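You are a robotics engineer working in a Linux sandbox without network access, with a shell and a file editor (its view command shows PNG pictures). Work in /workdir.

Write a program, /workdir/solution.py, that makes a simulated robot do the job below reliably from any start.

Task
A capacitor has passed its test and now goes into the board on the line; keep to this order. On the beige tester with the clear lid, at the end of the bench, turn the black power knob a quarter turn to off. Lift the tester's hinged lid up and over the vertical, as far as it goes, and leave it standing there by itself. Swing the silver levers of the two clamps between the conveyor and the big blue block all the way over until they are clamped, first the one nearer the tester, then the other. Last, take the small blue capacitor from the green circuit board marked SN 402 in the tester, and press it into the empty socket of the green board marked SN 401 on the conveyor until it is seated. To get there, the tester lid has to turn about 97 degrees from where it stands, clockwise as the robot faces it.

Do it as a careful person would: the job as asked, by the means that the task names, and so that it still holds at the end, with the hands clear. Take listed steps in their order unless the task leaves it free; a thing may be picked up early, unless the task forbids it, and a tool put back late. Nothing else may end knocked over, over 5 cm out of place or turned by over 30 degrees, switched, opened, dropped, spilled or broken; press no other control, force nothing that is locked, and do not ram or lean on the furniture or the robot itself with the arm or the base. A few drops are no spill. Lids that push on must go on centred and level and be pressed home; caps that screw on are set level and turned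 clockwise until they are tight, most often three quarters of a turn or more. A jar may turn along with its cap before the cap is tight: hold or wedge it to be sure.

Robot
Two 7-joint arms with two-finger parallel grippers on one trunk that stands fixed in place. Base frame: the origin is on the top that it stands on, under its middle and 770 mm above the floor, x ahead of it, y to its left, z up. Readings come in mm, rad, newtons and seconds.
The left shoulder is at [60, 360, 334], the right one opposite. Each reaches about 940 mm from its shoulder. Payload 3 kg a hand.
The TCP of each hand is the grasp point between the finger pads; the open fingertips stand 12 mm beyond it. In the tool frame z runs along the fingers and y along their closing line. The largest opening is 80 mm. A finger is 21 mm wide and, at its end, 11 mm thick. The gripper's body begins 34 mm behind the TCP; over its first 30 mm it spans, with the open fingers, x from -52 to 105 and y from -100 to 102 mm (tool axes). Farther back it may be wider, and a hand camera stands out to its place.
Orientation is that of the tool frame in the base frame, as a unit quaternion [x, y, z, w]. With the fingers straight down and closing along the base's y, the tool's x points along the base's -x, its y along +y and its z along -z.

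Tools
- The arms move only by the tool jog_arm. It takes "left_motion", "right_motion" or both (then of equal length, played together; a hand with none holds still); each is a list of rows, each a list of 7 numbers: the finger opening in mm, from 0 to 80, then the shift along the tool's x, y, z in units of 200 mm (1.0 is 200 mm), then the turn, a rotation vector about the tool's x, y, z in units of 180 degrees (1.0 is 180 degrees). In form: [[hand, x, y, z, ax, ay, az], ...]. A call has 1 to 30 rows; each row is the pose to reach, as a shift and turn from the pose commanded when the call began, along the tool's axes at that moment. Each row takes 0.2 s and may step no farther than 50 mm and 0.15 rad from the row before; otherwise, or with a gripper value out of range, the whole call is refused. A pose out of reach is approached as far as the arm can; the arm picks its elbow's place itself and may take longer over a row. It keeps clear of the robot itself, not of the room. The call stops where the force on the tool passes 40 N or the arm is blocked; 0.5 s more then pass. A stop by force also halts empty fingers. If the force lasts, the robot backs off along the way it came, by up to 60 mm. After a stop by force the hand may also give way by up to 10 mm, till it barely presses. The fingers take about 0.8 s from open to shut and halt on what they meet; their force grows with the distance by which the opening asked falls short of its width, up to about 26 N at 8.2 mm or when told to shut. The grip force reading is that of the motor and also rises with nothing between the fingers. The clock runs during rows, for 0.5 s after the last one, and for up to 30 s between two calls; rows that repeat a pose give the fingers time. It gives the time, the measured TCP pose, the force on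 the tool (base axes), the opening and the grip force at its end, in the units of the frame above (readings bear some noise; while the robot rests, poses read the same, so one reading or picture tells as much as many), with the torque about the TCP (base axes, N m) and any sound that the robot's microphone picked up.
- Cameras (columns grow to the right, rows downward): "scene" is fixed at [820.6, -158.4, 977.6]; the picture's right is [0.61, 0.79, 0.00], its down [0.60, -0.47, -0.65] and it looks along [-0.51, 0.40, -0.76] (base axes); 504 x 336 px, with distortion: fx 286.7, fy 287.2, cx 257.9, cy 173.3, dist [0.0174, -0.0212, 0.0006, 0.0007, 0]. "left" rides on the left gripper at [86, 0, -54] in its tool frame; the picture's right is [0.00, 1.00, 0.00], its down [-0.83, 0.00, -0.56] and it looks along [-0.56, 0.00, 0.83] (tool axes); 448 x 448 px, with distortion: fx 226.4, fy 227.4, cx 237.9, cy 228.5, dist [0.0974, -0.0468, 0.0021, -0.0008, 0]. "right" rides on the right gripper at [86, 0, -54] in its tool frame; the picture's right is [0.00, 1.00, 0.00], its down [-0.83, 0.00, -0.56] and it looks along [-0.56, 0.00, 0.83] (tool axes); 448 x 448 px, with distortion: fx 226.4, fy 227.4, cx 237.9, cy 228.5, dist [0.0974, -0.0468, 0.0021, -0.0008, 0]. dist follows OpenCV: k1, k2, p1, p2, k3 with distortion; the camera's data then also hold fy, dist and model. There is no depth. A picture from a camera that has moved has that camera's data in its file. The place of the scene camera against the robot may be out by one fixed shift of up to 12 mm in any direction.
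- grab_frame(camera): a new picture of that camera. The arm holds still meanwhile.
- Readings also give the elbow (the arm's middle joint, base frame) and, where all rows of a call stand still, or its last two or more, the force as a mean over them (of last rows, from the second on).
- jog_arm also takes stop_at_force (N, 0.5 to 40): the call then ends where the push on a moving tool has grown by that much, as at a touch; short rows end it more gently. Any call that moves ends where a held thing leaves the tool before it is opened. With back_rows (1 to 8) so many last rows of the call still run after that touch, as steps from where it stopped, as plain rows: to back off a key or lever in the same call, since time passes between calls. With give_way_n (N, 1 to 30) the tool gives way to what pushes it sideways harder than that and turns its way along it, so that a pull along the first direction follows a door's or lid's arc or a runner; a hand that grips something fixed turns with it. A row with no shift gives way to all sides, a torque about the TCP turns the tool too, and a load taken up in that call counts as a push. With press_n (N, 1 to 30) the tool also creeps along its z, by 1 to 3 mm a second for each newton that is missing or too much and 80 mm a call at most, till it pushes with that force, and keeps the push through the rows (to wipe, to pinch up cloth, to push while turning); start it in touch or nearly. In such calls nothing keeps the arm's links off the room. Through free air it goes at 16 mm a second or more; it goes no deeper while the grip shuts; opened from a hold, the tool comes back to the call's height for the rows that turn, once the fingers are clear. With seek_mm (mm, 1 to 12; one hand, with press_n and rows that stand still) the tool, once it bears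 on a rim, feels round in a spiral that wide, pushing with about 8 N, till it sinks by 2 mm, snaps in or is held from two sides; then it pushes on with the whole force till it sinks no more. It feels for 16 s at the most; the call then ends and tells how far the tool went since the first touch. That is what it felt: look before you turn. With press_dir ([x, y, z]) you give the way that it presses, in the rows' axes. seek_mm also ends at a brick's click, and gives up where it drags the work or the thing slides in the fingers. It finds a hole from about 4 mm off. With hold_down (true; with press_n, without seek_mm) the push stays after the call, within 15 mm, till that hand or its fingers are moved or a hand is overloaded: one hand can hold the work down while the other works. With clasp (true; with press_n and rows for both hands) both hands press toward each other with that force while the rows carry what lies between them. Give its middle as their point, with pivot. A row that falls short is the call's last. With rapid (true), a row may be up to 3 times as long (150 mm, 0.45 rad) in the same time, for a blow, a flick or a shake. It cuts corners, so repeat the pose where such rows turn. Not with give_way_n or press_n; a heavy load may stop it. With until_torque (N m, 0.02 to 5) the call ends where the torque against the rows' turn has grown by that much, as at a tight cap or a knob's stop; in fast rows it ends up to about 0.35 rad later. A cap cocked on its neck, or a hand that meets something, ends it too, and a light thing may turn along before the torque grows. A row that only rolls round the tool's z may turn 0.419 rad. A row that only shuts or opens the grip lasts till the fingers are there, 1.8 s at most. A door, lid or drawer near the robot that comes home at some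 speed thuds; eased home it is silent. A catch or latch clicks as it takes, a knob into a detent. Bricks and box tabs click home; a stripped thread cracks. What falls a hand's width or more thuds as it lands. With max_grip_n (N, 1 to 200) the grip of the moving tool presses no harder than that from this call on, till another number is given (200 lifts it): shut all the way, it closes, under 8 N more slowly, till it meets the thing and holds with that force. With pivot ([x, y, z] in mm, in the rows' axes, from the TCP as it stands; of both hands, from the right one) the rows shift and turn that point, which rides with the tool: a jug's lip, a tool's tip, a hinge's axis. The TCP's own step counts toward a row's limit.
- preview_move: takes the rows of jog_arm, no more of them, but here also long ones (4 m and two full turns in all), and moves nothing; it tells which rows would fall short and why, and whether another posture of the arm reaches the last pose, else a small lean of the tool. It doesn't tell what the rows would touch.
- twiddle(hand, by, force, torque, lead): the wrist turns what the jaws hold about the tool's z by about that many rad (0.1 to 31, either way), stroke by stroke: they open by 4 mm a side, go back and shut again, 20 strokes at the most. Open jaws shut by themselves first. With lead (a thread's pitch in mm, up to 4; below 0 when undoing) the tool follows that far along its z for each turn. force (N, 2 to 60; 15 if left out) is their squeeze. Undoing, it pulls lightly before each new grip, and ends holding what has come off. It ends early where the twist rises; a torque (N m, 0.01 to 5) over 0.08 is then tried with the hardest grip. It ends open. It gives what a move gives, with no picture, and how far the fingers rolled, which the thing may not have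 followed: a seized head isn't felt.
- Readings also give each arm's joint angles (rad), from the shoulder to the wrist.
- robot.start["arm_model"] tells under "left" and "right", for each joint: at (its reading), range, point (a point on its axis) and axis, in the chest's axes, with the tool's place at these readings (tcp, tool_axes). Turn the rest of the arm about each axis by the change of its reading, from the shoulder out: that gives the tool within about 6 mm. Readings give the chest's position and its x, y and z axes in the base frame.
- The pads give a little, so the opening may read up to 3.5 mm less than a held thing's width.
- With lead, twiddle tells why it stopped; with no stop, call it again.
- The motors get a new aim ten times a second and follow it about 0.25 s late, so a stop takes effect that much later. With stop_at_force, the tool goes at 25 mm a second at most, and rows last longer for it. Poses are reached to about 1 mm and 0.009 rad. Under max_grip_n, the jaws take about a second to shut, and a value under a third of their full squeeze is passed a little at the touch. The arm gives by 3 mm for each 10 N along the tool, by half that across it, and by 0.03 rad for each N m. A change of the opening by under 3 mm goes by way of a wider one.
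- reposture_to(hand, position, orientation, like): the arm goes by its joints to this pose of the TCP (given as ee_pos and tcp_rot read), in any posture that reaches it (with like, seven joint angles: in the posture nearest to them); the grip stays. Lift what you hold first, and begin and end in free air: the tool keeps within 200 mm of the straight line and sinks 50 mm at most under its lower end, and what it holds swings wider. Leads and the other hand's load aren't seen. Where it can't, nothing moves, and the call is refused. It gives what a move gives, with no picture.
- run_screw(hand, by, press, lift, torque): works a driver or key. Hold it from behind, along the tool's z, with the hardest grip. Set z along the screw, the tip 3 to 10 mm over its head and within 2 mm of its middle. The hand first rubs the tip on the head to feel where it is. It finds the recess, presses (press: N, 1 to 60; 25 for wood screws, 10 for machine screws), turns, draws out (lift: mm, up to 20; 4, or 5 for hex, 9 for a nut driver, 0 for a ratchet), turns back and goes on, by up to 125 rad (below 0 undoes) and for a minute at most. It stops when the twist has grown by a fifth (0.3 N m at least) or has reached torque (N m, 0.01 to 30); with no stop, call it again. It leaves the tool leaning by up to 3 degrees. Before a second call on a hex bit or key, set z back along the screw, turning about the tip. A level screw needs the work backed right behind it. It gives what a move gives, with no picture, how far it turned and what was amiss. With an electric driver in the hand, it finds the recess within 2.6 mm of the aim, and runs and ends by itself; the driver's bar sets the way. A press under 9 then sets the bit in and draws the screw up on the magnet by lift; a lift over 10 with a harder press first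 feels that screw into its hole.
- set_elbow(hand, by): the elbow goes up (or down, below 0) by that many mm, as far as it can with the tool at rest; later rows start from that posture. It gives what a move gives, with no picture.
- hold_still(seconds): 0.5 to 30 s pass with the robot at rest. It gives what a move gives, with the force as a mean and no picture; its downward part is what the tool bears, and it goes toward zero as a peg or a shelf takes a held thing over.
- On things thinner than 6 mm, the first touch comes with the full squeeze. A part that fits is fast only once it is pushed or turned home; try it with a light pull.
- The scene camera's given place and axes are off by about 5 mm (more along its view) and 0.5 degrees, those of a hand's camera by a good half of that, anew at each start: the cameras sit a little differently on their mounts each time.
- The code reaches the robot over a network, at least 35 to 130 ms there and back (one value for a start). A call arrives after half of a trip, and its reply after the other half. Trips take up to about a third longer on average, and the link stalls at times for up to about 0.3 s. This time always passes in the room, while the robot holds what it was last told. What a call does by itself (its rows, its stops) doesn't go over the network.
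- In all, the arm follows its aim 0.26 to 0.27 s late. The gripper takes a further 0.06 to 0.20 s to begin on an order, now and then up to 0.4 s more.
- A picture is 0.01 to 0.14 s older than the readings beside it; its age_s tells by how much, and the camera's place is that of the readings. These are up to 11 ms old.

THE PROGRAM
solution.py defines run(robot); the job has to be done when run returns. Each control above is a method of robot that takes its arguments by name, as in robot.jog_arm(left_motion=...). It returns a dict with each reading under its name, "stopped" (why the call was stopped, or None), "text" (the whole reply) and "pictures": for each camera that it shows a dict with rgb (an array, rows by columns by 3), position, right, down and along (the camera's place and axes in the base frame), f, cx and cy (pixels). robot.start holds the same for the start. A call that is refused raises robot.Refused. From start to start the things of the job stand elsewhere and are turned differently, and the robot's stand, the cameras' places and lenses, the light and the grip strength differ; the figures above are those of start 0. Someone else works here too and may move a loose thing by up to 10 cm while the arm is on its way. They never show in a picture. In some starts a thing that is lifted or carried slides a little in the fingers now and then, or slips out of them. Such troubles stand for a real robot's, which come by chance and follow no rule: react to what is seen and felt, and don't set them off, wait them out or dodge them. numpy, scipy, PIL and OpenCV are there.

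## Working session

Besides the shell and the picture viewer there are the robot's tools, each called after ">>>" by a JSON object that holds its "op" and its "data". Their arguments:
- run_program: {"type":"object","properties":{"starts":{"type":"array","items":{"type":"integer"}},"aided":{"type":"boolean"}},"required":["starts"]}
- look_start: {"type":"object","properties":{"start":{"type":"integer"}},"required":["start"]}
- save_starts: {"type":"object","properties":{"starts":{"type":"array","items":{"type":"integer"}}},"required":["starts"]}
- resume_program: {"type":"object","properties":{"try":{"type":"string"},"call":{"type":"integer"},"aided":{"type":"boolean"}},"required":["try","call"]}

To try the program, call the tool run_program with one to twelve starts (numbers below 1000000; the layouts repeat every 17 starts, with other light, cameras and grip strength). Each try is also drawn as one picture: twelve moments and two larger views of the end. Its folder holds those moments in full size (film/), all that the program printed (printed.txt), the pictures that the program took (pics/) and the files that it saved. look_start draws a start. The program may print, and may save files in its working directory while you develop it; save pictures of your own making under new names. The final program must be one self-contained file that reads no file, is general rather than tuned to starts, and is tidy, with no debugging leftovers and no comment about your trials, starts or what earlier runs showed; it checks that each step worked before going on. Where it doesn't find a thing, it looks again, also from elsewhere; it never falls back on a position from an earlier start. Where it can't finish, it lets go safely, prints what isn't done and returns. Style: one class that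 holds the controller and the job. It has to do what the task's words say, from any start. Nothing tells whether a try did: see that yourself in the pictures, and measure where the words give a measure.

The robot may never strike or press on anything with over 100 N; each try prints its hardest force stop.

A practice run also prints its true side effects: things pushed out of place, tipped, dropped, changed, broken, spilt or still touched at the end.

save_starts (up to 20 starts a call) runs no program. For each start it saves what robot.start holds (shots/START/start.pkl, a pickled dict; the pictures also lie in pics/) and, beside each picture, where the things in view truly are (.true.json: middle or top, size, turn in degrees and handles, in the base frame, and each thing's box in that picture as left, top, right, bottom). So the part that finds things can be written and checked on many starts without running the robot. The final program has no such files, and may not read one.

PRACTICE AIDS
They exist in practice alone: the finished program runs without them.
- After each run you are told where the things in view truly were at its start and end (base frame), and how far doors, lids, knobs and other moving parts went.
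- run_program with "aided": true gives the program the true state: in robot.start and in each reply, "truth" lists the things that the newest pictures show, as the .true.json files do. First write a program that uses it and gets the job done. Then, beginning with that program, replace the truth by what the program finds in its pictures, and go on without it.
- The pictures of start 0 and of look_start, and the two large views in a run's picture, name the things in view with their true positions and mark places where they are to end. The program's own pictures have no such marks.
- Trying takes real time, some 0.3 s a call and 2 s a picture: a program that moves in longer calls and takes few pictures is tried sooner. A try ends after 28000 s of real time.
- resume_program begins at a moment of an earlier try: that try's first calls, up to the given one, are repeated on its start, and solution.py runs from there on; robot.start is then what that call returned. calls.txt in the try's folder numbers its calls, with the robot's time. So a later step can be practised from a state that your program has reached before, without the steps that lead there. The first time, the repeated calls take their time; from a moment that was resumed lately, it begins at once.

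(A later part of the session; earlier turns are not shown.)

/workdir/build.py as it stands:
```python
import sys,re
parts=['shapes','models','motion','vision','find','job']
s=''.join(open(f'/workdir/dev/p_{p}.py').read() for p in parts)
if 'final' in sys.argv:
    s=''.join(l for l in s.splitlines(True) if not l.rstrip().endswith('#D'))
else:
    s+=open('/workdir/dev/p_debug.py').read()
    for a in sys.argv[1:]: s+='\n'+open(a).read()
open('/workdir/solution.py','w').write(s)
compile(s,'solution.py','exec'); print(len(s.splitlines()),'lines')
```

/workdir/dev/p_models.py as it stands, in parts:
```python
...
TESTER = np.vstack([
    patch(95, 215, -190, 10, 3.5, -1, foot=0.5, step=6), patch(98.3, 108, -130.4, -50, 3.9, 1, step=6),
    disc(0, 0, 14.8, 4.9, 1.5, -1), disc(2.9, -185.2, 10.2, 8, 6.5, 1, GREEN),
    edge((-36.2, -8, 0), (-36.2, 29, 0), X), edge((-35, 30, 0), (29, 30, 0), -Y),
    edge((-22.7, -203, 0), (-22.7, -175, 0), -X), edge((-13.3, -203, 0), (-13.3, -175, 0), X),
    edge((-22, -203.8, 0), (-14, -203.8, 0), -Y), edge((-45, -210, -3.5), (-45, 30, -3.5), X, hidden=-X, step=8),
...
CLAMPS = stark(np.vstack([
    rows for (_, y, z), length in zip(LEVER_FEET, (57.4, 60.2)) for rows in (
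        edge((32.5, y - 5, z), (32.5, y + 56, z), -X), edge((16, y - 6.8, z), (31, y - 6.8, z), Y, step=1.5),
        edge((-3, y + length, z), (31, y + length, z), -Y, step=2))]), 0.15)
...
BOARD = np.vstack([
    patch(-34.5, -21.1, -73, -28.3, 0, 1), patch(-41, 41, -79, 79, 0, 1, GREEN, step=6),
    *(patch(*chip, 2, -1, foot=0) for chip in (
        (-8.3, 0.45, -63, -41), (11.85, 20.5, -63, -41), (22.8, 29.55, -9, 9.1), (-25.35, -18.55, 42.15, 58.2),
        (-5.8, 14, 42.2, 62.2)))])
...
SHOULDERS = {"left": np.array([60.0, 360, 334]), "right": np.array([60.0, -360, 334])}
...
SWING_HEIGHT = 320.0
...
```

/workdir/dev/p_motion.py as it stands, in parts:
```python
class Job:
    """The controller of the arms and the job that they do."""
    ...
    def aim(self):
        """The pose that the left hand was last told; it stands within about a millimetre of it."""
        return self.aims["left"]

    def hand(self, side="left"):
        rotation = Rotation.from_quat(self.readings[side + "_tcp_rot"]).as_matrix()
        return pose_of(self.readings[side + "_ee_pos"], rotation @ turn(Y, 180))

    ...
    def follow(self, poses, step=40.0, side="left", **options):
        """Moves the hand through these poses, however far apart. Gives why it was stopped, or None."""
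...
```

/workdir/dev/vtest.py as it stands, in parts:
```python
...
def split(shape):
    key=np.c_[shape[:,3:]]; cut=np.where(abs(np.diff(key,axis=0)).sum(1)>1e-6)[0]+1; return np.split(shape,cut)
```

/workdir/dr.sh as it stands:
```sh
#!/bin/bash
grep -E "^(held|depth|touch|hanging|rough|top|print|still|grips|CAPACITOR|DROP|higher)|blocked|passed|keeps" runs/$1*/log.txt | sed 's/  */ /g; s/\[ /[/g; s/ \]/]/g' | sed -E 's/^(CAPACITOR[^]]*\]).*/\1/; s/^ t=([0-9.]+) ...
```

>>> {"op": "run_program", "data": {"starts": [41,42,43,44,45,46,47,48,49,50]}}

```text
start 41: the program ran to its end; ended at 256 s after 124 calls; force stops 0; side effects: none; picture: runs/028_start41/film.png
truly, at the start (base frame, mm): tester power switch middle [-5.0, 800.0, 70.0], turned to 90.0 degrees (shut 0.0, open 90.0); tester lid middle [150.0, 710.0, 94.0], turned to -0.0 degrees (shut 0.0, open 100.0); left swing clamp middle [614.0, 151.0, 199.0], turned to 0.0 degrees (shut 0.0, open 58.0); right swing clamp middle [614.0, 23.0, 198.0], turned to 0.0 degrees (shut 0.0, open 58.0); blue capacitor middle [23.0, 710.0, 73.0], turned -90.0 degrees; board SN 401 socket top [524.0, 74.0, 157.0], turned -90.0 degrees; circuit board middle [524.0, 74.0, 159.0], turned -90.0 degrees; board carrier middle [524.0, 74.0, 156.0], turned -90.0 degrees; board carrier middle [524.0, 609.0, 156.0], turned -90.0 degrees
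truly, at the end (base frame, mm): tester power switch middle [-5.0, 800.0, 70.0], turned to 0.0 degrees (shut 0.0, open 90.0); tester lid middle [276.0, 710.0, 152.0], turned to 100.0 degrees (shut 0.0, open 100.0); left swing clamp middle [594.0, 137.0, 199.0], turned to 58.0 degrees (shut 0.0, open 58.0); right swing clamp middle [594.0, 9.0, 198.0], turned to 58.0 degrees (shut 0.0, open 58.0); blue capacitor middle [524.0, 73.0, 168.0], turned -90.0 degrees; board SN 401 socket top [525.0, 73.0, 157.0], turned -90.0 degrees; left clamp piston middle [568.0, 142.0, 169.0], slid to 1.6 (shut 0.0, open 4.0); circuit board middle [525.0, 73.0, 159.0], turned -90.0 degrees; right clamp piston middle [568.0, 15.0, 169.0], slid to 1.6 (shut 0.0, open 4.0); board carrier middle [524.0, 73.0, 156.0], turned -90.0 degrees; board carrier middle [524.0, -426.0, 156.0], turned -90.0 degrees; small pin header middle [625.0, -358.0, 165.0], turned -115.0 degrees; small pin header middle [628.0, -382.0, 165.0], turned -68.0 degrees; small pin header middle [631.0, -406.0, 165.0], turned -71.0 degrees; small pin header middle [625.0, -430.0, 165.0], turned -74.0 degrees; small pin header middle [654.0, -362.0, 165.0], turned -77.0 degrees
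truly, parts that move: tester power switch turns from 0 (shut) to 90 (open) degrees: 90 at the start, -0 to 90 on the way, 0 at the end; tester lid turns from 0 (shut) to 100 (open) degrees: -0 at the start, -0 to 100 on the way, 100 at the end; left swing clamp turns from 0 (shut) to 58 (open) degrees: 0 at the start, 0 to 58 on the way, 58 at the end; right swing clamp turns from 0 (shut) to 58 (open) degrees: 0 at the start, 0 to 58 on the way, 58 at the end; test button slides from 0 (shut) to 3 (open) mm: -0 at the start, -0 to -0 on the way, -0 at the end; left socket contact slides from 0 (shut) to 2 (open) mm: -0 at the start, -0 to 0.5 on the way, 0.5 at the end; left clamp piston slides from 0 (shut) to 4 (open) mm: -0 at the start, -0 to 1.6 on the way, 1.6 at the end; right socket contact slides from 0 (shut) to 2 (open) mm: -0 at the start, -0 to 0.5 on the way, 0.5 at the end
The job is done.

start 42: the program ran to its end; ended at 247 s after 117 calls; force stops 0; side effects: none; picture: runs/028_start42/film.png
truly, at the start (base frame, mm): tester power switch middle [-5.0, 800.0, 70.0], turned to 90.0 degrees (shut 0.0, open 90.0); tester lid middle [150.0, 710.0, 94.0], turned to -0.0 degrees (shut 0.0, open 100.0); left swing clamp middle [614.0, 151.0, 199.0], turned to 0.0 degrees (shut 0.0, open 58.0); right swing clamp middle [614.0, 23.0, 198.0], turned to 0.0 degrees (shut 0.0, open 58.0); blue capacitor middle [-16.0, 710.0, 73.0], turned -90.0 degrees; board SN 401 socket top [524.0, 74.0, 157.0], turned -90.0 degrees; circuit board middle [524.0, 74.0, 159.0], turned -90.0 degrees; board carrier middle [524.0, 74.0, 156.0], turned -90.0 degrees; circuit board middle [-16.0, 710.0, 64.0], turned -90.0 degrees; test button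 middle [-2.0, 615.0, 65.0], slid to -0.0 (shut 0.0, open 3.0); board tester plug middle [288.0, 980.0, 95.0], turned -90.0 degrees
truly, at the end (base frame, mm): tester power switch middle [-5.0, 800.0, 70.0], turned to 0.0 degrees (shut 0.0, open 90.0); tester lid middle [276.0, 710.0, 152.0], turned to 100.0 degrees (shut 0.0, open 100.0); left swing clamp middle [594.0, 137.0, 199.0], turned to 58.0 degrees (shut 0.0, open 58.0); right swing clamp middle [594.0, 9.0, 198.0], turned to 58.0 degrees (shut 0.0, open 58.0); blue capacitor middle [524.0, 74.0, 168.0], turned -90.0 degrees; board SN 401 socket top [525.0, 74.0, 157.0], turned -90.0 degrees; left clamp piston middle [568.0, 142.0, 169.0], slid to 1.6 (shut 0.0, open 4.0); circuit board middle [525.0, 74.0, 159.0], turned -90.0 degrees; right clamp piston middle [568.0, 15.0, 169.0], slid to 1.6 (shut 0.0, open 4.0); board carrier middle [524.0, 73.0, 156.0], turned -90.0 degrees; board carrier middle [524.0, -426.0, 156.0], turned -90.0 degrees; small pin header middle [625.0, -358.0, 165.0], turned -115.0 degrees; small pin header middle [628.0, -382.0, 165.0], turned -68.0 degrees; small pin header middle [631.0, -406.0, 165.0], turned -71.0 degrees; small pin header middle [625.0, -430.0, 165.0], turned -74.0 degrees; small pin header middle [654.0, -362.0, 165.0], turned -77.0 degrees
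truly, parts that move: tester power switch turns from 0 (shut) to 90 (open) degrees: 90 at the start, -0 to 90 on the way, 0 at the end; tester lid turns from 0 (shut) to 100 (open) degrees: -0 at the start, -0 to 100 on the way, 100 at the end; left swing clamp turns from 0 (shut) to 58 (open) degrees: 0 at the start, 0 to 58 on the way, 58 at the end; right swing clamp turns from 0 (shut) to 58 (open) degrees: 0 at the start, 0 to 58 on the way, 58 at the end; test button slides from 0 (shut) to 3 (open) mm: -0 at the start, -0 to -0 on the way, -0 at the end; left socket contact slides from 0 (shut) to 2 (open) mm: -0 at the start, -0 to 0.5 on the way, 0.5 at the end; left clamp piston slides from 0 (shut) to 4 (open) mm: -0 at the start, -0 to 1.6 on the way, 1.6 at the end; right socket contact slides from 0 (shut) to 2 (open) mm: -0 at the start, -0 to 0.5 on the way, 0.5 at the end
The job is done.

start 43: the program ran to its end; ended at 233 s after 112 calls; force stops 0; side effects: none; picture: runs/028_start43/film.png
truly, at the start (base frame, mm): tester power switch middle [-5.0, 800.0, 70.0], turned to 90.0 degrees (shut 0.0, open 90.0); tester lid middle [150.0, 710.0, 94.0], turned to -0.0 degrees (shut 0.0, open 100.0); left swing clamp middle [614.0, 151.0, 199.0], turned to 0.0 degrees (shut 0.0, open 58.0); right swing clamp middle [614.0, 23.0, 198.0], turned to 0.0 degrees (shut 0.0, open 58.0); blue capacitor middle [33.0, 710.0, 74.0], turned -90.0 degrees; board SN 401 socket top [524.0, 74.0, 157.0], turned -90.0 degrees; circuit board middle [524.0, 74.0, 159.0], turned -90.0 degrees; board carrier middle [524.0, 74.0, 156.0], turned -90.0 degrees; circuit board middle [33.0, 710.0, 64.0], turned -90.0 degrees; test button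 middle [-2.0, 615.0, 65.0], slid to -0.0 (shut 0.0, open 3.0)
truly, at the end (base frame, mm): tester power switch middle [-5.0, 800.0, 70.0], turned to 0.0 degrees (shut 0.0, open 90.0); tester lid middle [276.0, 710.0, 152.0], turned to 100.0 degrees (shut 0.0, open 100.0); left swing clamp middle [594.0, 137.0, 199.0], turned to 58.0 degrees (shut 0.0, open 58.0); right swing clamp middle [594.0, 9.0, 198.0], turned to 58.0 degrees (shut 0.0, open 58.0); blue capacitor middle [524.0, 73.0, 168.0], turned -90.0 degrees; board SN 401 socket top [524.0, 73.0, 157.0], turned -90.0 degrees; left clamp piston middle [568.0, 142.0, 169.0], slid to 1.6 (shut 0.0, open 4.0); circuit board middle [524.0, 73.0, 159.0], turned -90.0 degrees; right clamp piston middle [568.0, 15.0, 169.0], slid to 1.6 (shut 0.0, open 4.0); board carrier middle [524.0, 73.0, 156.0], turned -90.0 degrees; board carrier middle [524.0, -426.0, 156.0], turned -90.0 degrees; small pin header middle [625.0, -358.0, 165.0], turned -115.0 degrees; small pin header middle [628.0, -382.0, 165.0], turned -68.0 degrees; small pin header middle [631.0, -406.0, 165.0], turned -71.0 degrees; small pin header middle [625.0, -430.0, 165.0], turned -74.0 degrees; small pin header middle [654.0, -362.0, 165.0], turned -77.0 degrees
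truly, parts that move: tester power switch turns from 0 (shut) to 90 (open) degrees: 90 at the start, -0 to 90 on the way, 0 at the end; tester lid turns from 0 (shut) to 100 (open) degrees: -0 at the start, -0 to 100 on the way, 100 at the end; left swing clamp turns from 0 (shut) to 58 (open) degrees: 0 at the start, 0 to 58 on the way, 58 at the end; right swing clamp turns from 0 (shut) to 58 (open) degrees: 0 at the start, 0 to 58 on the way, 58 at the end; test button slides from 0 (shut) to 3 (open) mm: -0 at the start, -0 to -0 on the way, -0 at the end; left socket contact slides from 0 (shut) to 2 (open) mm: -0 at the start, -0 to 0.5 on the way, 0.5 at the end; left clamp piston slides from 0 (shut) to 4 (open) mm: -0 at the start, -0 to 1.6 on the way, 1.6 at the end; right socket contact slides from 0 (shut) to 2 (open) mm: -0 at the start, -0 to 0.5 on the way, 0.4 at the end
The job is done.

start 44: the program ran to its end; ended at 235 s after 115 calls; force stops 0; side effects: none; picture: runs/028_start44/film.png
truly, at the start (base frame, mm): tester power switch middle [45.0, 800.0, 70.0], turned to 90.0 degrees (shut 0.0, open 90.0); tester lid middle [200.0, 710.0, 94.0], turned to -0.0 degrees (shut 0.0, open 100.0); left swing clamp middle [664.0, 151.0, 199.0], turned to 0.0 degrees (shut 0.0, open 58.0); right swing clamp middle [664.0, 23.0, 198.0], turned to 0.0 degrees (shut 0.0, open 58.0); blue capacitor middle [35.0, 710.0, 73.0], turned -90.0 degrees; board SN 401 socket top [574.0, 74.0, 157.0], turned -90.0 degrees; circuit board middle [574.0, 74.0, 159.0], turned -90.0 degrees; board carrier middle [574.0, 74.0, 156.0], turned -90.0 degrees; circuit board middle [35.0, 710.0, 64.0], turned -90.0 degrees
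truly, at the end (base frame, mm): tester power switch middle [45.0, 800.0, 70.0], turned to -0.0 degrees (shut 0.0, open 90.0); tester lid middle [326.0, 710.0, 152.0], turned to 100.0 degrees (shut 0.0, open 100.0); left swing clamp middle [644.0, 137.0, 199.0], turned to 58.0 degrees (shut 0.0, open 58.0); right swing clamp middle [644.0, 9.0, 198.0], turned to 58.0 degrees (shut 0.0, open 58.0); blue capacitor middle [574.0, 72.0, 168.0], turned -90.0 degrees; board SN 401 socket top [574.0, 72.0, 157.0], turned -90.0 degrees; left clamp piston middle [618.0, 142.0, 169.0], slid to 1.6 (shut 0.0, open 4.0); circuit board middle [574.0, 72.0, 159.0], turned -90.0 degrees; right clamp piston middle [618.0, 15.0, 169.0], slid to 1.6 (shut 0.0, open 4.0); board carrier middle [574.0, 74.0, 156.0], turned -90.0 degrees; board carrier middle [574.0, -426.0, 156.0], turned -90.0 degrees; small pin header middle [675.0, -358.0, 165.0], turned -115.0 degrees; small pin header middle [678.0, -382.0, 165.0], turned -68.0 degrees; small pin header middle [675.0, -430.0, 165.0], turned -74.0 degrees; small pin header middle [681.0, -406.0, 165.0], turned -71.0 degrees; lamp switch middle [330.0, -495.0, 65.0], turned to 0.0 degrees (shut 0.0, open 90.0)
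truly, parts that move: tester power switch turns from 0 (shut) to 90 (open) degrees: 90 at the start, -0 to 90 on the way, -0 at the end; tester lid turns from 0 (shut) to 100 (open) degrees: -0 at the start, -0 to 100 on the way, 100 at the end; left swing clamp turns from 0 (shut) to 58 (open) degrees: 0 at the start, 0 to 58 on the way, 58 at the end; right swing clamp turns from 0 (shut) to 58 (open) degrees: 0 at the start, 0 to 58 on the way, 58 at the end; lamp switch turns from 0 (shut) to 90 (open) degrees: 0 at the start, 0 to 0 on the way, 0 at the end; test button slides from 0 (shut) to 3 (open) mm: -0 at the start, -0 to -0 on the way, -0 at the end; left socket contact slides from 0 (shut) to 2 (open) mm: -0 at the start, -0 to 0.5 on the way, 0.5 at the end; left clamp piston slides from 0 (shut) to 4 (open) mm: -0 at the start, -0 to 1.6 on the way, 1.6 at the end
The job is done.

start 45: the program ran to its end; ended at 239 s after 116 calls; force stops 0; side effects: none; picture: runs/028_start45/film.png
truly, at the start (base frame, mm): tester power switch middle [-5.0, 750.0, 70.0], turned to 90.0 degrees (shut 0.0, open 90.0); tester lid middle [150.0, 660.0, 94.0], turned to -0.0 degrees (shut 0.0, open 100.0); left swing clamp middle [614.0, 101.0, 199.0], turned to 0.0 degrees (shut 0.0, open 58.0); right swing clamp middle [614.0, -27.0, 198.0], turned to 0.0 degrees (shut 0.0, open 58.0); blue capacitor middle [-6.0, 660.0, 73.0], turned -90.0 degrees; board SN 401 socket top [524.0, 24.0, 157.0], turned -90.0 degrees; circuit board middle [524.0, 24.0, 159.0], turned -90.0 degrees; board carrier middle [524.0, 24.0, 156.0], turned -90.0 degrees; circuit board middle [-6.0, 660.0, 64.0], turned -90.0 degrees
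truly, at the end (base frame, mm): tester power switch middle [-5.0, 750.0, 70.0], turned to 0.0 degrees (shut 0.0, open 90.0); tester lid middle [276.0, 660.0, 152.0], turned to 100.0 degrees (shut 0.0, open 100.0); left swing clamp middle [594.0, 87.0, 199.0], turned to 58.0 degrees (shut 0.0, open 58.0); right swing clamp middle [594.0, -41.0, 198.0], turned to 58.0 degrees (shut 0.0, open 58.0); blue capacitor middle [522.0, 24.0, 168.0], turned -90.0 degrees; board SN 401 socket top [522.0, 24.0, 157.0], turned -90.0 degrees; left clamp piston middle [568.0, 92.0, 169.0], slid to 1.6 (shut 0.0, open 4.0); circuit board middle [522.0, 24.0, 159.0], turned -90.0 degrees; board carrier middle [524.0, 23.0, 156.0], turned -90.0 degrees; right clamp piston middle [568.0, -35.0, 169.0], slid to 1.6 (shut 0.0, open 4.0); board carrier middle [524.0, -476.0, 156.0], turned -90.0 degrees; small pin header middle [625.0, -408.0, 165.0], turned -115.0 degrees; small pin header middle [628.0, -432.0, 165.0], turned -68.0 degrees; small pin header middle [631.0, -456.0, 165.0], turned -71.0 degrees; small pin header middle [625.0, -480.0, 165.0], turned -74.0 degrees; small pin header middle [654.0, -412.0, 165.0], turned -77.0 degrees
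truly, parts that move: tester power switch turns from 0 (shut) to 90 (open) degrees: 90 at the start, -0 to 90 on the way, 0 at the end; tester lid turns from 0 (shut) to 100 (open) degrees: -0 at the start, -0 to 100 on the way, 100 at the end; left swing clamp turns from 0 (shut) to 58 (open) degrees: 0 at the start, 0 to 58 on the way, 58 at the end; right swing clamp turns from 0 (shut) to 58 (open) degrees: 0 at the start, 0 to 58 on the way, 58 at the end; lamp switch turns from 0 (shut) to 90 (open) degrees: 0 at the start, 0 to 0 on the way, 0 at the end; test button slides from 0 (shut) to 3 (open) mm: -0 at the start, -0 to -0 on the way, -0 at the end; left socket contact slides from 0 (shut) to 2 (open) mm: -0 at the start, -0 to 0.5 on the way, 0.4 at the end; left clamp piston slides from 0 (shut) to 4 (open) mm: -0 at the start, -0 to 1.6 on the way, 1.6 at the end
The job is done.

start 46: the program ran to its end; ended at 233 s after 114 calls; force stops 0; side effects: none; picture: runs/028_start46/film.png
truly, at the start (base frame, mm): tester power switch middle [45.0, 800.0, 70.0], turned to 90.0 degrees (shut 0.0, open 90.0); tester lid middle [200.0, 710.0, 94.0], turned to -0.0 degrees (shut 0.0, open 100.0); left swing clamp middle [664.0, 151.0, 199.0], turned to 0.0 degrees (shut 0.0, open 58.0); right swing clamp middle [664.0, 23.0, 198.0], turned to 0.0 degrees (shut 0.0, open 58.0); blue capacitor middle [67.0, 710.0, 73.0], turned -90.0 degrees; board SN 401 socket top [574.0, 74.0, 157.0], turned -90.0 degrees; circuit board middle [574.0, 74.0, 159.0], turned -90.0 degrees; board carrier middle [574.0, 74.0, 156.0], turned -90.0 degrees; circuit board middle [67.0, 710.0, 64.0], turned -90.0 degrees; test button middle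 [48.0, 615.0, 65.0], slid to -0.0 (shut 0.0, open 3.0)
truly, at the end (base frame, mm): tester power switch middle [45.0, 800.0, 70.0], turned to 0.0 degrees (shut 0.0, open 90.0); tester lid middle [326.0, 710.0, 152.0], turned to 100.0 degrees (shut 0.0, open 100.0); left swing clamp middle [644.0, 137.0, 199.0], turned to 58.0 degrees (shut 0.0, open 58.0); right swing clamp middle [644.0, 9.0, 198.0], turned to 58.0 degrees (shut 0.0, open 58.0); blue capacitor middle [573.0, 73.0, 168.0], turned -90.0 degrees; board SN 401 socket top [574.0, 73.0, 157.0], turned -90.0 degrees; left clamp piston middle [618.0, 142.0, 169.0], slid to 1.6 (shut 0.0, open 4.0); circuit board middle [574.0, 73.0, 159.0], turned -90.0 degrees; right clamp piston middle [618.0, 15.0, 169.0], slid to 1.6 (shut 0.0, open 4.0); board carrier middle [574.0, 73.0, 156.0], turned -90.0 degrees; board carrier middle [574.0, -426.0, 156.0], turned -90.0 degrees; small pin header middle [675.0, -358.0, 165.0], turned -115.0 degrees; small pin header middle [678.0, -382.0, 165.0], turned -68.0 degrees; small pin header middle [675.0, -430.0, 165.0], turned -74.0 degrees; small pin header middle [681.0, -406.0, 165.0], turned -71.0 degrees; small pin header middle [704.0, -362.0, 165.0], turned -77.0 degrees
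truly, parts that move: tester power switch turns from 0 (shut) to 90 (open) degrees: 90 at the start, -0 to 90 on the way, 0 at the end; tester lid turns from 0 (shut) to 100 (open) degrees: -0 at the start, -0 to 100 on the way, 100 at the end; left swing clamp turns from 0 (shut) to 58 (open) degrees: 0 at the start, 0 to 58 on the way, 58 at the end; right swing clamp turns from 0 (shut) to 58 (open) degrees: 0 at the start, 0 to 58 on the way, 58 at the end; test button slides from 0 (shut) to 3 (open) mm: -0 at the start, -0 to -0 on the way, -0 at the end; lamp switch turns from 0 (shut) to 90 (open) degrees: 0 at the start, 0 to 0 on the way, 0 at the end; left socket contact slides from 0 (shut) to 2 (open) mm: -0 at the start, -0 to 0.5 on the way, 0.5 at the end; left clamp piston slides from 0 (shut) to 4 (open) mm: -0 at the start, -0 to 1.6 on the way, 1.6 at the end
The job is done.

start 47: the program ran to its end; ended at 236 s after 116 calls; force stops 0; side effects: none; picture: runs/028_start47/film.png
truly, at the start (base frame, mm): tester power switch middle [-5.0, 800.0, 70.0], turned to 90.0 degrees (shut 0.0, open 90.0); tester lid middle [150.0, 710.0, 94.0], turned to -0.0 degrees (shut 0.0, open 100.0); left swing clamp middle [614.0, 151.0, 199.0], turned to 0.0 degrees (shut 0.0, open 58.0); right swing clamp middle [614.0, 23.0, 198.0], turned to 0.0 degrees (shut 0.0, open 58.0); blue capacitor middle [-4.0, 710.0, 73.0], turned -90.0 degrees; board SN 401 socket top [524.0, 74.0, 157.0], turned -90.0 degrees; circuit board middle [524.0, 74.0, 159.0], turned -90.0 degrees; board carrier middle [524.0, 74.0, 156.0], turned -90.0 degrees; circuit board middle [-4.0, 710.0, 64.0], turned -90.0 degrees; test button middle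 [-2.0, 615.0, 65.0], slid to -0.0 (shut 0.0, open 3.0); board tester plug middle [288.0, 980.0, 95.0], turned -90.0 degrees
truly, at the end (base frame, mm): tester power switch middle [-5.0, 800.0, 70.0], turned to 0.0 degrees (shut 0.0, open 90.0); tester lid middle [276.0, 710.0, 152.0], turned to 100.0 degrees (shut 0.0, open 100.0); left swing clamp middle [594.0, 137.0, 199.0], turned to 58.0 degrees (shut 0.0, open 58.0); right swing clamp middle [594.0, 9.0, 198.0], turned to 58.0 degrees (shut 0.0, open 58.0); blue capacitor middle [523.0, 72.0, 168.0], turned -90.0 degrees; board SN 401 socket top [524.0, 72.0, 157.0], turned -90.0 degrees; left clamp piston middle [568.0, 142.0, 169.0], slid to 1.6 (shut 0.0, open 4.0); circuit board middle [524.0, 72.0, 159.0], turned -90.0 degrees; right clamp piston middle [568.0, 15.0, 169.0], slid to 1.6 (shut 0.0, open 4.0); board carrier middle [524.0, 73.0, 156.0], turned -90.0 degrees; board carrier middle [524.0, -426.0, 156.0], turned -90.0 degrees; small pin header middle [625.0, -358.0, 165.0], turned -115.0 degrees; small pin header middle [628.0, -382.0, 165.0], turned -68.0 degrees; small pin header middle [631.0, -406.0, 165.0], turned -71.0 degrees; small pin header middle [625.0, -430.0, 165.0], turned -74.0 degrees; small pin header middle [654.0, -362.0, 165.0], turned -77.0 degrees
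truly, parts that move: tester power switch turns from 0 (shut) to 90 (open) degrees: 90 at the start, -0 to 90 on the way, 0 at the end; tester lid turns from 0 (shut) to 100 (open) degrees: -0 at the start, -0 to 100 on the way, 100 at the end; left swing clamp turns from 0 (shut) to 58 (open) degrees: 0 at the start, 0 to 58 on the way, 58 at the end; right swing clamp turns from 0 (shut) to 58 (open) degrees: 0 at the start, 0 to 58 on the way, 58 at the end; test button slides from 0 (shut) to 3 (open) mm: -0 at the start, -0 to -0 on the way, -0 at the end; left socket contact slides from 0 (shut) to 2 (open) mm: -0 at the start, -0 to 0.5 on the way, 0.5 at the end; left clamp piston slides from 0 (shut) to 4 (open) mm: -0 at the start, -0 to 1.6 on the way, 1.6 at the end; right socket contact slides from 0 (shut) to 2 (open) mm: -0 at the start, -0 to 0.5 on the way, 0.5 at the end
The job is done.

start 48: the program ran to its end; ended at 241 s after 119 calls; force stops 0; side effects: none; picture: runs/028_start48/film.png
truly, at the start (base frame, mm): tester power switch middle [-5.0, 750.0, 70.0], turned to 90.0 degrees (shut 0.0, open 90.0); tester lid middle [150.0, 660.0, 94.0], turned to -0.0 degrees (shut 0.0, open 100.0); left swing clamp middle [614.0, 101.0, 199.0], turned to 0.0 degrees (shut 0.0, open 58.0); right swing clamp middle [614.0, -27.0, 198.0], turned to 0.0 degrees (shut 0.0, open 58.0); blue capacitor middle [6.0, 660.0, 73.0], turned -90.0 degrees; board SN 401 socket top [524.0, 24.0, 157.0], turned -90.0 degrees; circuit board middle [524.0, 24.0, 159.0], turned -90.0 degrees; board carrier middle [524.0, 24.0, 156.0], turned -90.0 degrees; circuit board middle [6.0, 660.0, 64.0], turned -90.0 degrees
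truly, at the end (base frame, mm): tester power switch middle [-5.0, 750.0, 70.0], turned to 0.0 degrees (shut 0.0, open 90.0); tester lid middle [276.0, 660.0, 152.0], turned to 100.0 degrees (shut 0.0, open 100.0); left swing clamp middle [594.0, 87.0, 199.0], turned to 58.0 degrees (shut 0.0, open 58.0); right swing clamp middle [594.0, -41.0, 198.0], turned to 58.0 degrees (shut 0.0, open 58.0); blue capacitor middle [525.0, 23.0, 168.0], turned -90.0 degrees; board SN 401 socket top [524.0, 23.0, 157.0], turned -90.0 degrees; left clamp piston middle [568.0, 92.0, 169.0], slid to 1.6 (shut 0.0, open 4.0); circuit board middle [524.0, 23.0, 159.0], turned -90.0 degrees; right clamp piston middle [568.0, -35.0, 169.0], slid to 1.6 (shut 0.0, open 4.0); board carrier middle [524.0, 23.0, 156.0], turned -90.0 degrees; board carrier middle [524.0, -476.0, 156.0], turned -90.0 degrees; small pin header middle [625.0, -408.0, 165.0], turned -115.0 degrees; small pin header middle [628.0, -432.0, 165.0], turned -68.0 degrees; small pin header middle [631.0, -456.0, 165.0], turned -71.0 degrees; small pin header middle [625.0, -480.0, 165.0], turned -74.0 degrees; small pin header middle [654.0, -412.0, 165.0], turned -77.0 degrees
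truly, parts that move: tester power switch turns from 0 (shut) to 90 (open) degrees: 90 at the start, -0 to 90 on the way, 0 at the end; tester lid turns from 0 (shut) to 100 (open) degrees: -0 at the start, -0 to 100 on the way, 100 at the end; left swing clamp turns from 0 (shut) to 58 (open) degrees: 0 at the start, 0 to 58 on the way, 58 at the end; right swing clamp turns from 0 (shut) to 58 (open) degrees: 0 at the start, 0 to 58 on the way, 58 at the end; lamp switch turns from 0 (shut) to 90 (open) degrees: 0 at the start, 0 to 0 on the way, 0 at the end; test button slides from 0 (shut) to 3 (open) mm: -0 at the start, -0 to -0 on the way, -0 at the end; left socket contact slides from 0 (shut) to 2 (open) mm: -0 at the start, -0 to 0.5 on the way, 0.4 at the end; left clamp piston slides from 0 (shut) to 4 (open) mm: -0 at the start, -0 to 1.6 on the way, 1.6 at the end
The job is done.

start 49: the program ran to its end; ended at 235 s after 111 calls; force stops 0; side effects: none; picture: runs/028_start49/film.png
truly, at the start (base frame, mm): tester power switch middle [-5.0, 800.0, 70.0], turned to 90.0 degrees (shut 0.0, open 90.0); tester lid middle [150.0, 710.0, 94.0], turned to -0.0 degrees (shut 0.0, open 100.0); left swing clamp middle [614.0, 151.0, 199.0], turned to 0.0 degrees (shut 0.0, open 58.0); right swing clamp middle [614.0, 23.0, 198.0], turned to 0.0 degrees (shut 0.0, open 58.0); blue capacitor middle [-4.0, 710.0, 73.0], turned -90.0 degrees; board SN 401 socket top [524.0, 74.0, 157.0], turned -90.0 degrees; circuit board middle [524.0, 74.0, 159.0], turned -90.0 degrees; board carrier middle [524.0, 74.0, 156.0], turned -90.0 degrees; circuit board middle [-4.0, 710.0, 64.0], turned -90.0 degrees; test button middle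 [-2.0, 615.0, 65.0], slid to -0.0 (shut 0.0, open 3.0); board tester plug middle [288.0, 980.0, 95.0], turned -90.0 degrees
truly, at the end (base frame, mm): tester power switch middle [-5.0, 800.0, 70.0], turned to 0.0 degrees (shut 0.0, open 90.0); tester lid middle [276.0, 710.0, 152.0], turned to 100.0 degrees (shut 0.0, open 100.0); left swing clamp middle [594.0, 137.0, 199.0], turned to 58.0 degrees (shut 0.0, open 58.0); right swing clamp middle [594.0, 9.0, 198.0], turned to 58.0 degrees (shut 0.0, open 58.0); blue capacitor middle [523.0, 73.0, 168.0], turned -90.0 degrees; board SN 401 socket top [524.0, 73.0, 157.0], turned -90.0 degrees; left clamp piston middle [568.0, 142.0, 169.0], slid to 1.6 (shut 0.0, open 4.0); circuit board middle [524.0, 73.0, 159.0], turned -90.0 degrees; right clamp piston middle [568.0, 15.0, 169.0], slid to 1.6 (shut 0.0, open 4.0); board carrier middle [524.0, 73.0, 156.0], turned -90.0 degrees; board carrier middle [524.0, -426.0, 156.0], turned -90.0 degrees; small pin header middle [625.0, -358.0, 165.0], turned -115.0 degrees; small pin header middle [628.0, -382.0, 165.0], turned -68.0 degrees; small pin header middle [631.0, -406.0, 165.0], turned -71.0 degrees; small pin header middle [625.0, -430.0, 165.0], turned -74.0 degrees; small pin header middle [654.0, -362.0, 165.0], turned -77.0 degrees
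truly, parts that move: tester power switch turns from 0 (shut) to 90 (open) degrees: 90 at the start, -0 to 90 on the way, 0 at the end; tester lid turns from 0 (shut) to 100 (open) degrees: -0 at the start, -0 to 100 on the way, 100 at the end; left swing clamp turns from 0 (shut) to 58 (open) degrees: 0 at the start, 0 to 58 on the way, 58 at the end; right swing clamp turns from 0 (shut) to 58 (open) degrees: 0 at the start, 0 to 58 on the way, 58 at the end; test button slides from 0 (shut) to 3 (open) mm: -0 at the start, -0 to -0 on the way, -0 at the end; left socket contact slides from 0 (shut) to 2 (open) mm: -0 at the start, -0 to 0.5 on the way, 0.4 at the end; left clamp piston slides from 0 (shut) to 4 (open) mm: -0 at the start, -0 to 1.6 on the way, 1.6 at the end; right socket contact slides from 0 (shut) to 2 (open) mm: -0 at the start, -0 to 0.5 on the way, 0.5 at the end
The job is done.

start 50: the program ran to its end; ended at 248 s after 117 calls; force stops 0; side effects: none; picture: runs/028_start50/film.png
truly, at the start (base frame, mm): tester power switch middle [-5.0, 750.0, 70.0], turned to 90.0 degrees (shut 0.0, open 90.0); tester lid middle [150.0, 660.0, 94.0], turned to -0.0 degrees (shut 0.0, open 100.0); left swing clamp middle [614.0, 101.0, 199.0], turned to 0.0 degrees (shut 0.0, open 58.0); right swing clamp middle [614.0, -27.0, 198.0], turned to 0.0 degrees (shut 0.0, open 58.0); blue capacitor middle [6.0, 660.0, 73.0], turned -90.0 degrees; board SN 401 socket top [524.0, 24.0, 157.0], turned -90.0 degrees; circuit board middle [524.0, 24.0, 159.0], turned -90.0 degrees; board carrier middle [524.0, 24.0, 156.0], turned -90.0 degrees; board tester plug middle [288.0, 930.0, 95.0], turned -90.0 degrees; circuit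 board middle [6.0, 660.0, 64.0], turned -90.0 degrees; board tester cord middle [157.0, 886.0, 10.0]
truly, at the end (base frame, mm): tester power switch middle [-5.0, 750.0, 70.0], turned to 0.0 degrees (shut 0.0, open 90.0); tester lid middle [276.0, 660.0, 152.0], turned to 100.0 degrees (shut 0.0, open 100.0); left swing clamp middle [594.0, 87.0, 199.0], turned to 58.0 degrees (shut 0.0, open 58.0); right swing clamp middle [594.0, -41.0, 198.0], turned to 58.0 degrees (shut 0.0, open 58.0); blue capacitor middle [524.0, 24.0, 168.0], turned -90.0 degrees; board SN 401 socket top [524.0, 24.0, 157.0], turned -90.0 degrees; left clamp piston middle [568.0, 92.0, 169.0], slid to 1.6 (shut 0.0, open 4.0); circuit board middle [524.0, 24.0, 159.0], turned -90.0 degrees; board carrier middle [524.0, 24.0, 156.0], turned -90.0 degrees; right clamp piston middle [568.0, -35.0, 169.0], slid to 1.6 (shut 0.0, open 4.0); board carrier middle [524.0, -476.0, 156.0], turned -90.0 degrees; small pin header middle [625.0, -408.0, 165.0], turned -115.0 degrees; small pin header middle [628.0, -432.0, 165.0], turned -68.0 degrees; small pin header middle [631.0, -456.0, 165.0], turned -71.0 degrees; small pin header middle [625.0, -480.0, 165.0], turned -74.0 degrees; small pin header middle [654.0, -412.0, 165.0], turned -77.0 degrees
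truly, parts that move: tester power switch turns from 0 (shut) to 90 (open) degrees: 90 at the start, -0 to 90 on the way, 0 at the end; tester lid turns from 0 (shut) to 100 (open) degrees: -0 at the start, -0 to 100 on the way, 100 at the end; left swing clamp turns from 0 (shut) to 58 (open) degrees: 0 at the start, 0 to 58 on the way, 58 at the end; right swing clamp turns from 0 (shut) to 58 (open) degrees: 0 at the start, 0 to 58 on the way, 58 at the end; test button slides from 0 (shut) to 3 (open) mm: -0 at the start, -0 to -0 on the way, -0 at the end; left socket contact slides from 0 (shut) to 2 (open) mm: -0 at the start, -0 to 0.5 on the way, 0.5 at the end; left clamp piston slides from 0 (shut) to 4 (open) mm: -0 at the start, -0 to 1.6 on the way, 1.6 at the end; right socket contact slides from 0 (shut) to 2 (open) mm: -0 at the start, -0 to 0.5 on the way, 0.5 at the end
The job is done.
```

```bash
cd /workdir && cp -r dev bak/dev_028 && cat > mg.py <<'E'
import sys,glob,re,numpy as np
for f in sorted(glob.glob(f'runs/{sys.argv[1]}*/log.txt')):
    L=open(f).read(); 
    def g(p): return ','.join(re.findall(p,L,re.M))
    pre,post=L.split('== seating')
    F=max(np.linalg.norm(eval(x)) for x in re.findall(r' F (\[.*?\])',L))
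    print(f.split('/')[1][4:], 'tst',g(r'^tester (\S+)'),g(r'^TESTER .* (\S+)$'),'brd',','.join(re.findall(r'^board (\S+)',pre,re.M)),g(r'^BOARD .* (\S+)$'),'clp',g(r'^clamps (\S+)'),g(r'^CLAMPS .* (\S+)$'),
      'sw',' '.join(f"{float(a):.0f}/{b}" for a,b in re.findall(r'^swing \S+ (\S+) (\S+)',L,re.M)),'| cap',g(r'^CAPACITOR (\S+)'),'b',','.join(re.findall(r'^board (\S+)',post,re.M)),'h',g(r'^held (\S+)'),'d',g(r'^depth (\S+)'),'top',g(r'^top (\S+)'),f'F{F:.0f}',*set(re.findall('REFUSED|blocked|TEXT|left the tool|thud',L)))
E
python3 mg.py 028
```

```text
start41 tst 0.57,0.88 0.92 brd 0.39,0.94,0.93 0.92 clp 0.89 0.96 sw -90/1.0 -1/1.0 0/0.96 100/0.99 -59/1.0 -0/1.0 -59/0.75 -2/1.0 | cap 0.97,1.0 b 0.82,0.64 h 0.86,0.97 d -0.17 top -0.2 F13
start42 tst 0.81 0.86 brd 0.23,0.93,0.94 0.92 clp 0.85 0.95 sw -90/1.0 1/0.92 0/0.96 100/0.97 -59/1.0 -1/1.0 -60/0.84 -3/1.0 | cap 0.9,1.0 b 0.8,0.65 h 0.87,1.0 d 0.43 top 0.33 F12
start43 tst 0.93 0.93 brd 0.28,0.92,0.94 0.93 clp 0.9 0.97 sw -90/1.0 1/1.0 0/0.94 100/1.0 -59/1.0 -3/0.82 -60/0.93 -2/1.0 | cap 0.98,0.97 b 0.78,0.67 h 0.86,1.0 d 0.51 top -0.51 F13
start44 tst 0.98 0.9 brd 0.53,0.92,0.94 0.94 clp 0.85 0.95 sw -90/1.0 0/1.0 0/0.95 100/0.97 -59/1.0 -2/1.0 -59/0.84 -2/1.0 | cap 0.98,0.9 b 0.81,0.69 h 0.87,0.94 d -0.33 top -0.08 F14
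start45 tst 0.99 0.93 brd 0.7,0.93 0.93 clp 0.87 0.96 sw -91/1.0 0/1.0 -0/0.95 100/0.8 -59/1.0 -1/1.0 -59/0.91 -2/1.0 | cap 0.91,0.88 b 0.77,0.76,0.76 h 0.51,1.0,1.0,1.0 d 4.32,-0.53 top -0.31 F13
start46 tst 0.99 0.96 brd 0.9,0.93 0.91 clp 0.87 0.96 sw -90/1.0 0/1.0 0/0.97 100/1.0 -58/1.0 -3/1.0 -59/0.75 -2/1.0 | cap 0.96,0.95 b 0.8,0.67 h 0.86,0.88 d 0.4 top 0.08 F12 blocked
start47 tst 0.86 0.91 brd 0.31,0.9,0.92 0.91 clp 0.88 0.96 sw -90/1.0 -0/1.0 0/0.95 100/0.99 -60/1.0 -1/0.95 -61/0.95 -2/1.0 | cap 1.0,1.0 b 0.79,0.66 h 0.87,1.0 d -0.05 top 0.26 F13
start48 tst 0.96 0.92 brd 0.62,0.94,0.92 0.93 clp 0.86 0.95 sw -91/1.0 0/1.0 -0/0.94 100/0.99 -59/1.0 -2/1.0 -60/0.86 -3/1.0 | cap 1.0,1.0 b 0.81,0.67 h 0.87,0.88 d -0.08 top 0.24 F10 TEXT
start49 tst 0.86 0.9 brd 0.28,0.95,0.94 0.93 clp 0.88 0.96 sw -91/1.0 1/1.0 0/0.97 100/1.0 -59/1.0 -1/0.91 -60/0.82 -3/0.91 | cap 0.92,0.94 b 0.82,0.61 h 0.86,1.0 d -0.1 top 0.15 F14 TEXT
start50 tst 0.36,0.88 0.92 brd 0.21,0.92,0.94 0.94 clp 0.85 0.95 sw -90/1.0 0/1.0 -0/0.95 100/1.0 -59/1.0 -2/1.0 -60/0.82 -3/1.0 | cap 0.71,0.82 b 0.85,0.6 h 0.88,1.0 d 0.01 top 0.09 F12 TEXT
```

```bash
cd /workdir && for s in 46 48 49 50; do echo "--$s"; grep -B2 -A3 -E "blocked|TEXT" runs/028_start$s/log.txt | sed 's/  */ /g; s/\[ /[/g' | sed -E 's/ T \[[^]]*\]//; s/TEXT.*/TEXT/' | cut -c1-290; done
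```

```text
--46
board 0.9 [573.57 74.03 150.48 0.53 0. 0. ]
 t=74.5 l 12 [422.8 699.1 319.2 90.2 -0.1 0.1] e [0.5 -0. -0.8 -0. -0.1 0.1] F [-0.1, 0.3, -0.7] g 80.0 0.0 J [0.88 0.76 -1.84 2.21 0.76 1.28 0.25] E [250. 258. 576.] 
 t=77.2 l 1 [391. 707.5 267.5 69.1 17.1 1.6] e [81.7 329.1 -52.5 23.7 17.1 1.6] F [0.9, -0.4, 0.4] g 80.0 0.0 REPOSTURE stopped (left hand): the arm was blocked (hand on something outside); the commanded pose is now the measured one J [0.59 0.44 -1.53 2.13 0.48 1.35 0. ] E [218. 352. 620.]
 t=79.6 l 7 [391.4 708.1 319.4 69. 0.2 -0. ] e [0.4 0.6 -0.6 -0.1 0.2 -0. ] F [0.2, -1.1, -0.7] g 80.0 0.0 J [1.01 0.57 -1.94 2.28 0.58 1.17 -0.05] E [202. 279. 617.] 
 t=83.6 l 1 [308.5 385.7 319.8 34.6 -0.1 0.1] e [-0.2 0.1 -0.2 -0.2 -0.1 0.1] F [0.8, 0.1, 0.0] g 80.0 0.0 REPOSTURE J [-0.1 -1.03 -0. 2.92 -0. 1.26 0.5 ] E [-167. 339. 561.] 
 t=85.5 l 1 [265.4 217.6 319.6 0.7 -0.3 0.1] e [-0.2 -0.2 -0.4 0.2 -0.3 0.1] F [0.3, -0.1, 0.8] g 80.0 0.0 REPOSTURE J [0.59 -1.03 0.02 2.92 0.01 1.25 0.61] E [-131. 486. 566.] 
--48
shot 19
CAPACITOR 1.0 [15.57 660.51 71.9 3.36 0. -1.16] [13.56 660.7 81.94 3.74 0. 0. ]
 t=189.0 l 7 [15.7 661.2 140.1 3.1 -0.2 0.2] e [0.1 0.7 22.7 -0.3 -0.2 0.2] F [-0.2, 0.1, -0.4] g 69.6 0.1 J [-0.77 -0.63 -1.22 2.95 -1. 0.72 -1. ] E [-112. 299. 606.] TEXT
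 t=191.2 l 8 [12.2 679. 321. 3.1 -0.1 -0. ] e [-1.2 2.4 1. 0. -0.1 -0. ] F [-0.6, 0.4, -0.5] g 69.6 0.1 J [-0.86 -0.99 -0.76 2.71 -0.63 1.32 -1.1 ] E [-132. 222. 558.] 
 t=193.3 l 1 [23.4 606.9 320.2 3.2 -0.1 0.2] e [-0. -0.4 0.2 -0.2 -0.1 0.2] F [-0.7, 0.9, 0.5] g 69.6 0.0 REPOSTURE J [-1.66 -1.04 -0.06 2.92 -0.05 1.26 -1.61] E [75. 131. 566.] 
 t=194.4 l 1 [15.4 661. 320.4 3.2 -0.1 0.1] e [-0.2 0.5 0.4 -0.2 -0.1 0.1] F [-0.4, 1.2, -0.3] g 69.6 0.2 REPOSTURE J [-1.66 -0.79 -0.06 2.8 -0.04 1.13 -1.62] E [68. 194. 615.] 
--49
 t=221.6 l 1 [523.2 73. 205.8 0.2 0.2 0.3] e [-1.1 -0.2 0.3 0.3 0.2 0.3] F [0.8, 0.6, 0.4] g 0.0 28.5 J [0.5 0.16 0.06 2.21 -0.02 0.77 0.57] E [175. 292. 634.] 
 t=223.5 l 7 [524.5 72.9 190.7 0.1 0.2 0.3] e [-0.2 -0.4 3.3 0.2 0.2 0.3] F [-0.5, -0.8, 0.5] g 0.0 28.3 {'stop_at_force': 5} stopped in row 6 (left hand): the force on the tool changed by as much as was asked; the commanded pose now lies on the row's line, as far along as the tool got J [
 t=225.1 l 5 [525.8 72.1 190.6 0.2 -0. 0.1] e [1.3 -0.8 5.9 0.1 -0.2 -0.2] F [-2.0, 2.0, 14.2] g 0.0 28.2 J [0.5 0.19 0.06 2.22 -0.02 0.73 0.57] E [183. 289. 627.] TEXT
top 0.15
 t=226.9 l 6 [523.6 73.7 214. 0.2 0.1 0.3] e [-0.9 0.8 -0.7 0.1 -0.1 -0. ] F [0.6, 0.4, -0.4] g 0.0 27.8 J [0.5 0.15 0.06 2.21 -0.02 0.79 0.57] E [172. 295. 634.] 
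 t=229.4 l 9 [538.7 11.2 269.9 -25.4 -0.1 0. ] e [-1.8 -0.8 0.1 -0.3 -0.1 0. ] F [1.0, 0.0, -0.2] g 79.9 0.1 J [0.51 0.2 0.12 1.98 -0.03 0.96 0.21] E [177. 281. 628.] 
--50
 t=235.1 l 1 [523.7 25.3 205.8 -0.1 -0.2 -0.1] e [-0.2 0.3 0.2 -0.1 -0.2 -0.1] F [0.6, 0.2, -0.1] g 0.0 31.0 J [0.65 0.23 -0.02 2.12 0. 0.79 0.62] E [183. 269. 625.] 
 t=236.9 l 7 [523.5 25.3 190.6 -0.1 -0.2 0. ] e [-0.4 0.4 3.1 -0.1 -0.2 0. ] F [-0.7, 0.9, 1.3] g 0.0 31.1 {'stop_at_force': 5} stopped in row 6 (left hand): the force on the tool changed by as much as was asked; the commanded pose now lies on the row's line, as far along as the tool got J
 t=238.5 l 5 [524. 24.5 190.6 -0.1 -0.3 -0.2] e [0.5 -0.8 6. 0. -0.1 -0.2] F [-0.1, 0.9, 12.4] g 0.0 30.8 J [0.64 0.26 -0.02 2.13 0. 0.75 0.62] E [190. 263. 620.] TEXT
top 0.09
 t=240.3 l 6 [523.7 24.9 213.8 -0.1 -0.2 -0.1] e [0.2 -0.4 -0.8 0. -0. -0.1] F [0.2, -0.4, -0.6] g 0.0 31.0 J [0.64 0.22 -0.02 2.12 0. 0.81 0.62] E [180. 272. 624.] 
 t=242.7 l 9 [540.7 -37. 269.8 -25. 0.4 -0.1] e [0.8 -0.6 -0. 0.1 0.4 -0.1] F [0.3, 0.4, -0.3] g 80.0 0.1 J [0.64 0.29 0.05 1.85 -0.01 1.01 0.26] E [192. 256. 616.] 
```

```bash
cd /workdir && grep -B3 -m1 reposture runs/028_start46/calls.txt; grep -B3 -m1 reposture runs/020_start39/calls.txt; cat > dev/x_elbow.py <<'E'

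def run(robot):
    job = Job.__new__(Job)
    job.robot, job.readings = robot, dict(robot.start)
    job.aims = {side: job.hand(side) for side in SHOULDERS}
    job.opening, job.clicked, job.views, job.obstacles = 80.0, False, {}, []
    start = np.r_[job.aim[:2], SWING_HEIGHT, job.aim[3:]]
    job.follow([start, np.r_[start[:4], 0, 0]])
    for _ in range(2):
        r = robot.set_elbow(hand="left", by=300)
        job.readings.update(r); job.jogged([job.aim], "left", "ELBOW")
        print(r["text"][-200:])
E
python3 build.py dev/x_elbow.py
```

```text
30 66.5 s jog_arm
31 66.5 s grab_frame
32 74.5 s jog_arm
33 77.2 s reposture_to
38 75.3 s jog_arm
39 75.4 s grab_frame
40 82.5 s jog_arm
41 85.9 s reposture_to
993 lines
```

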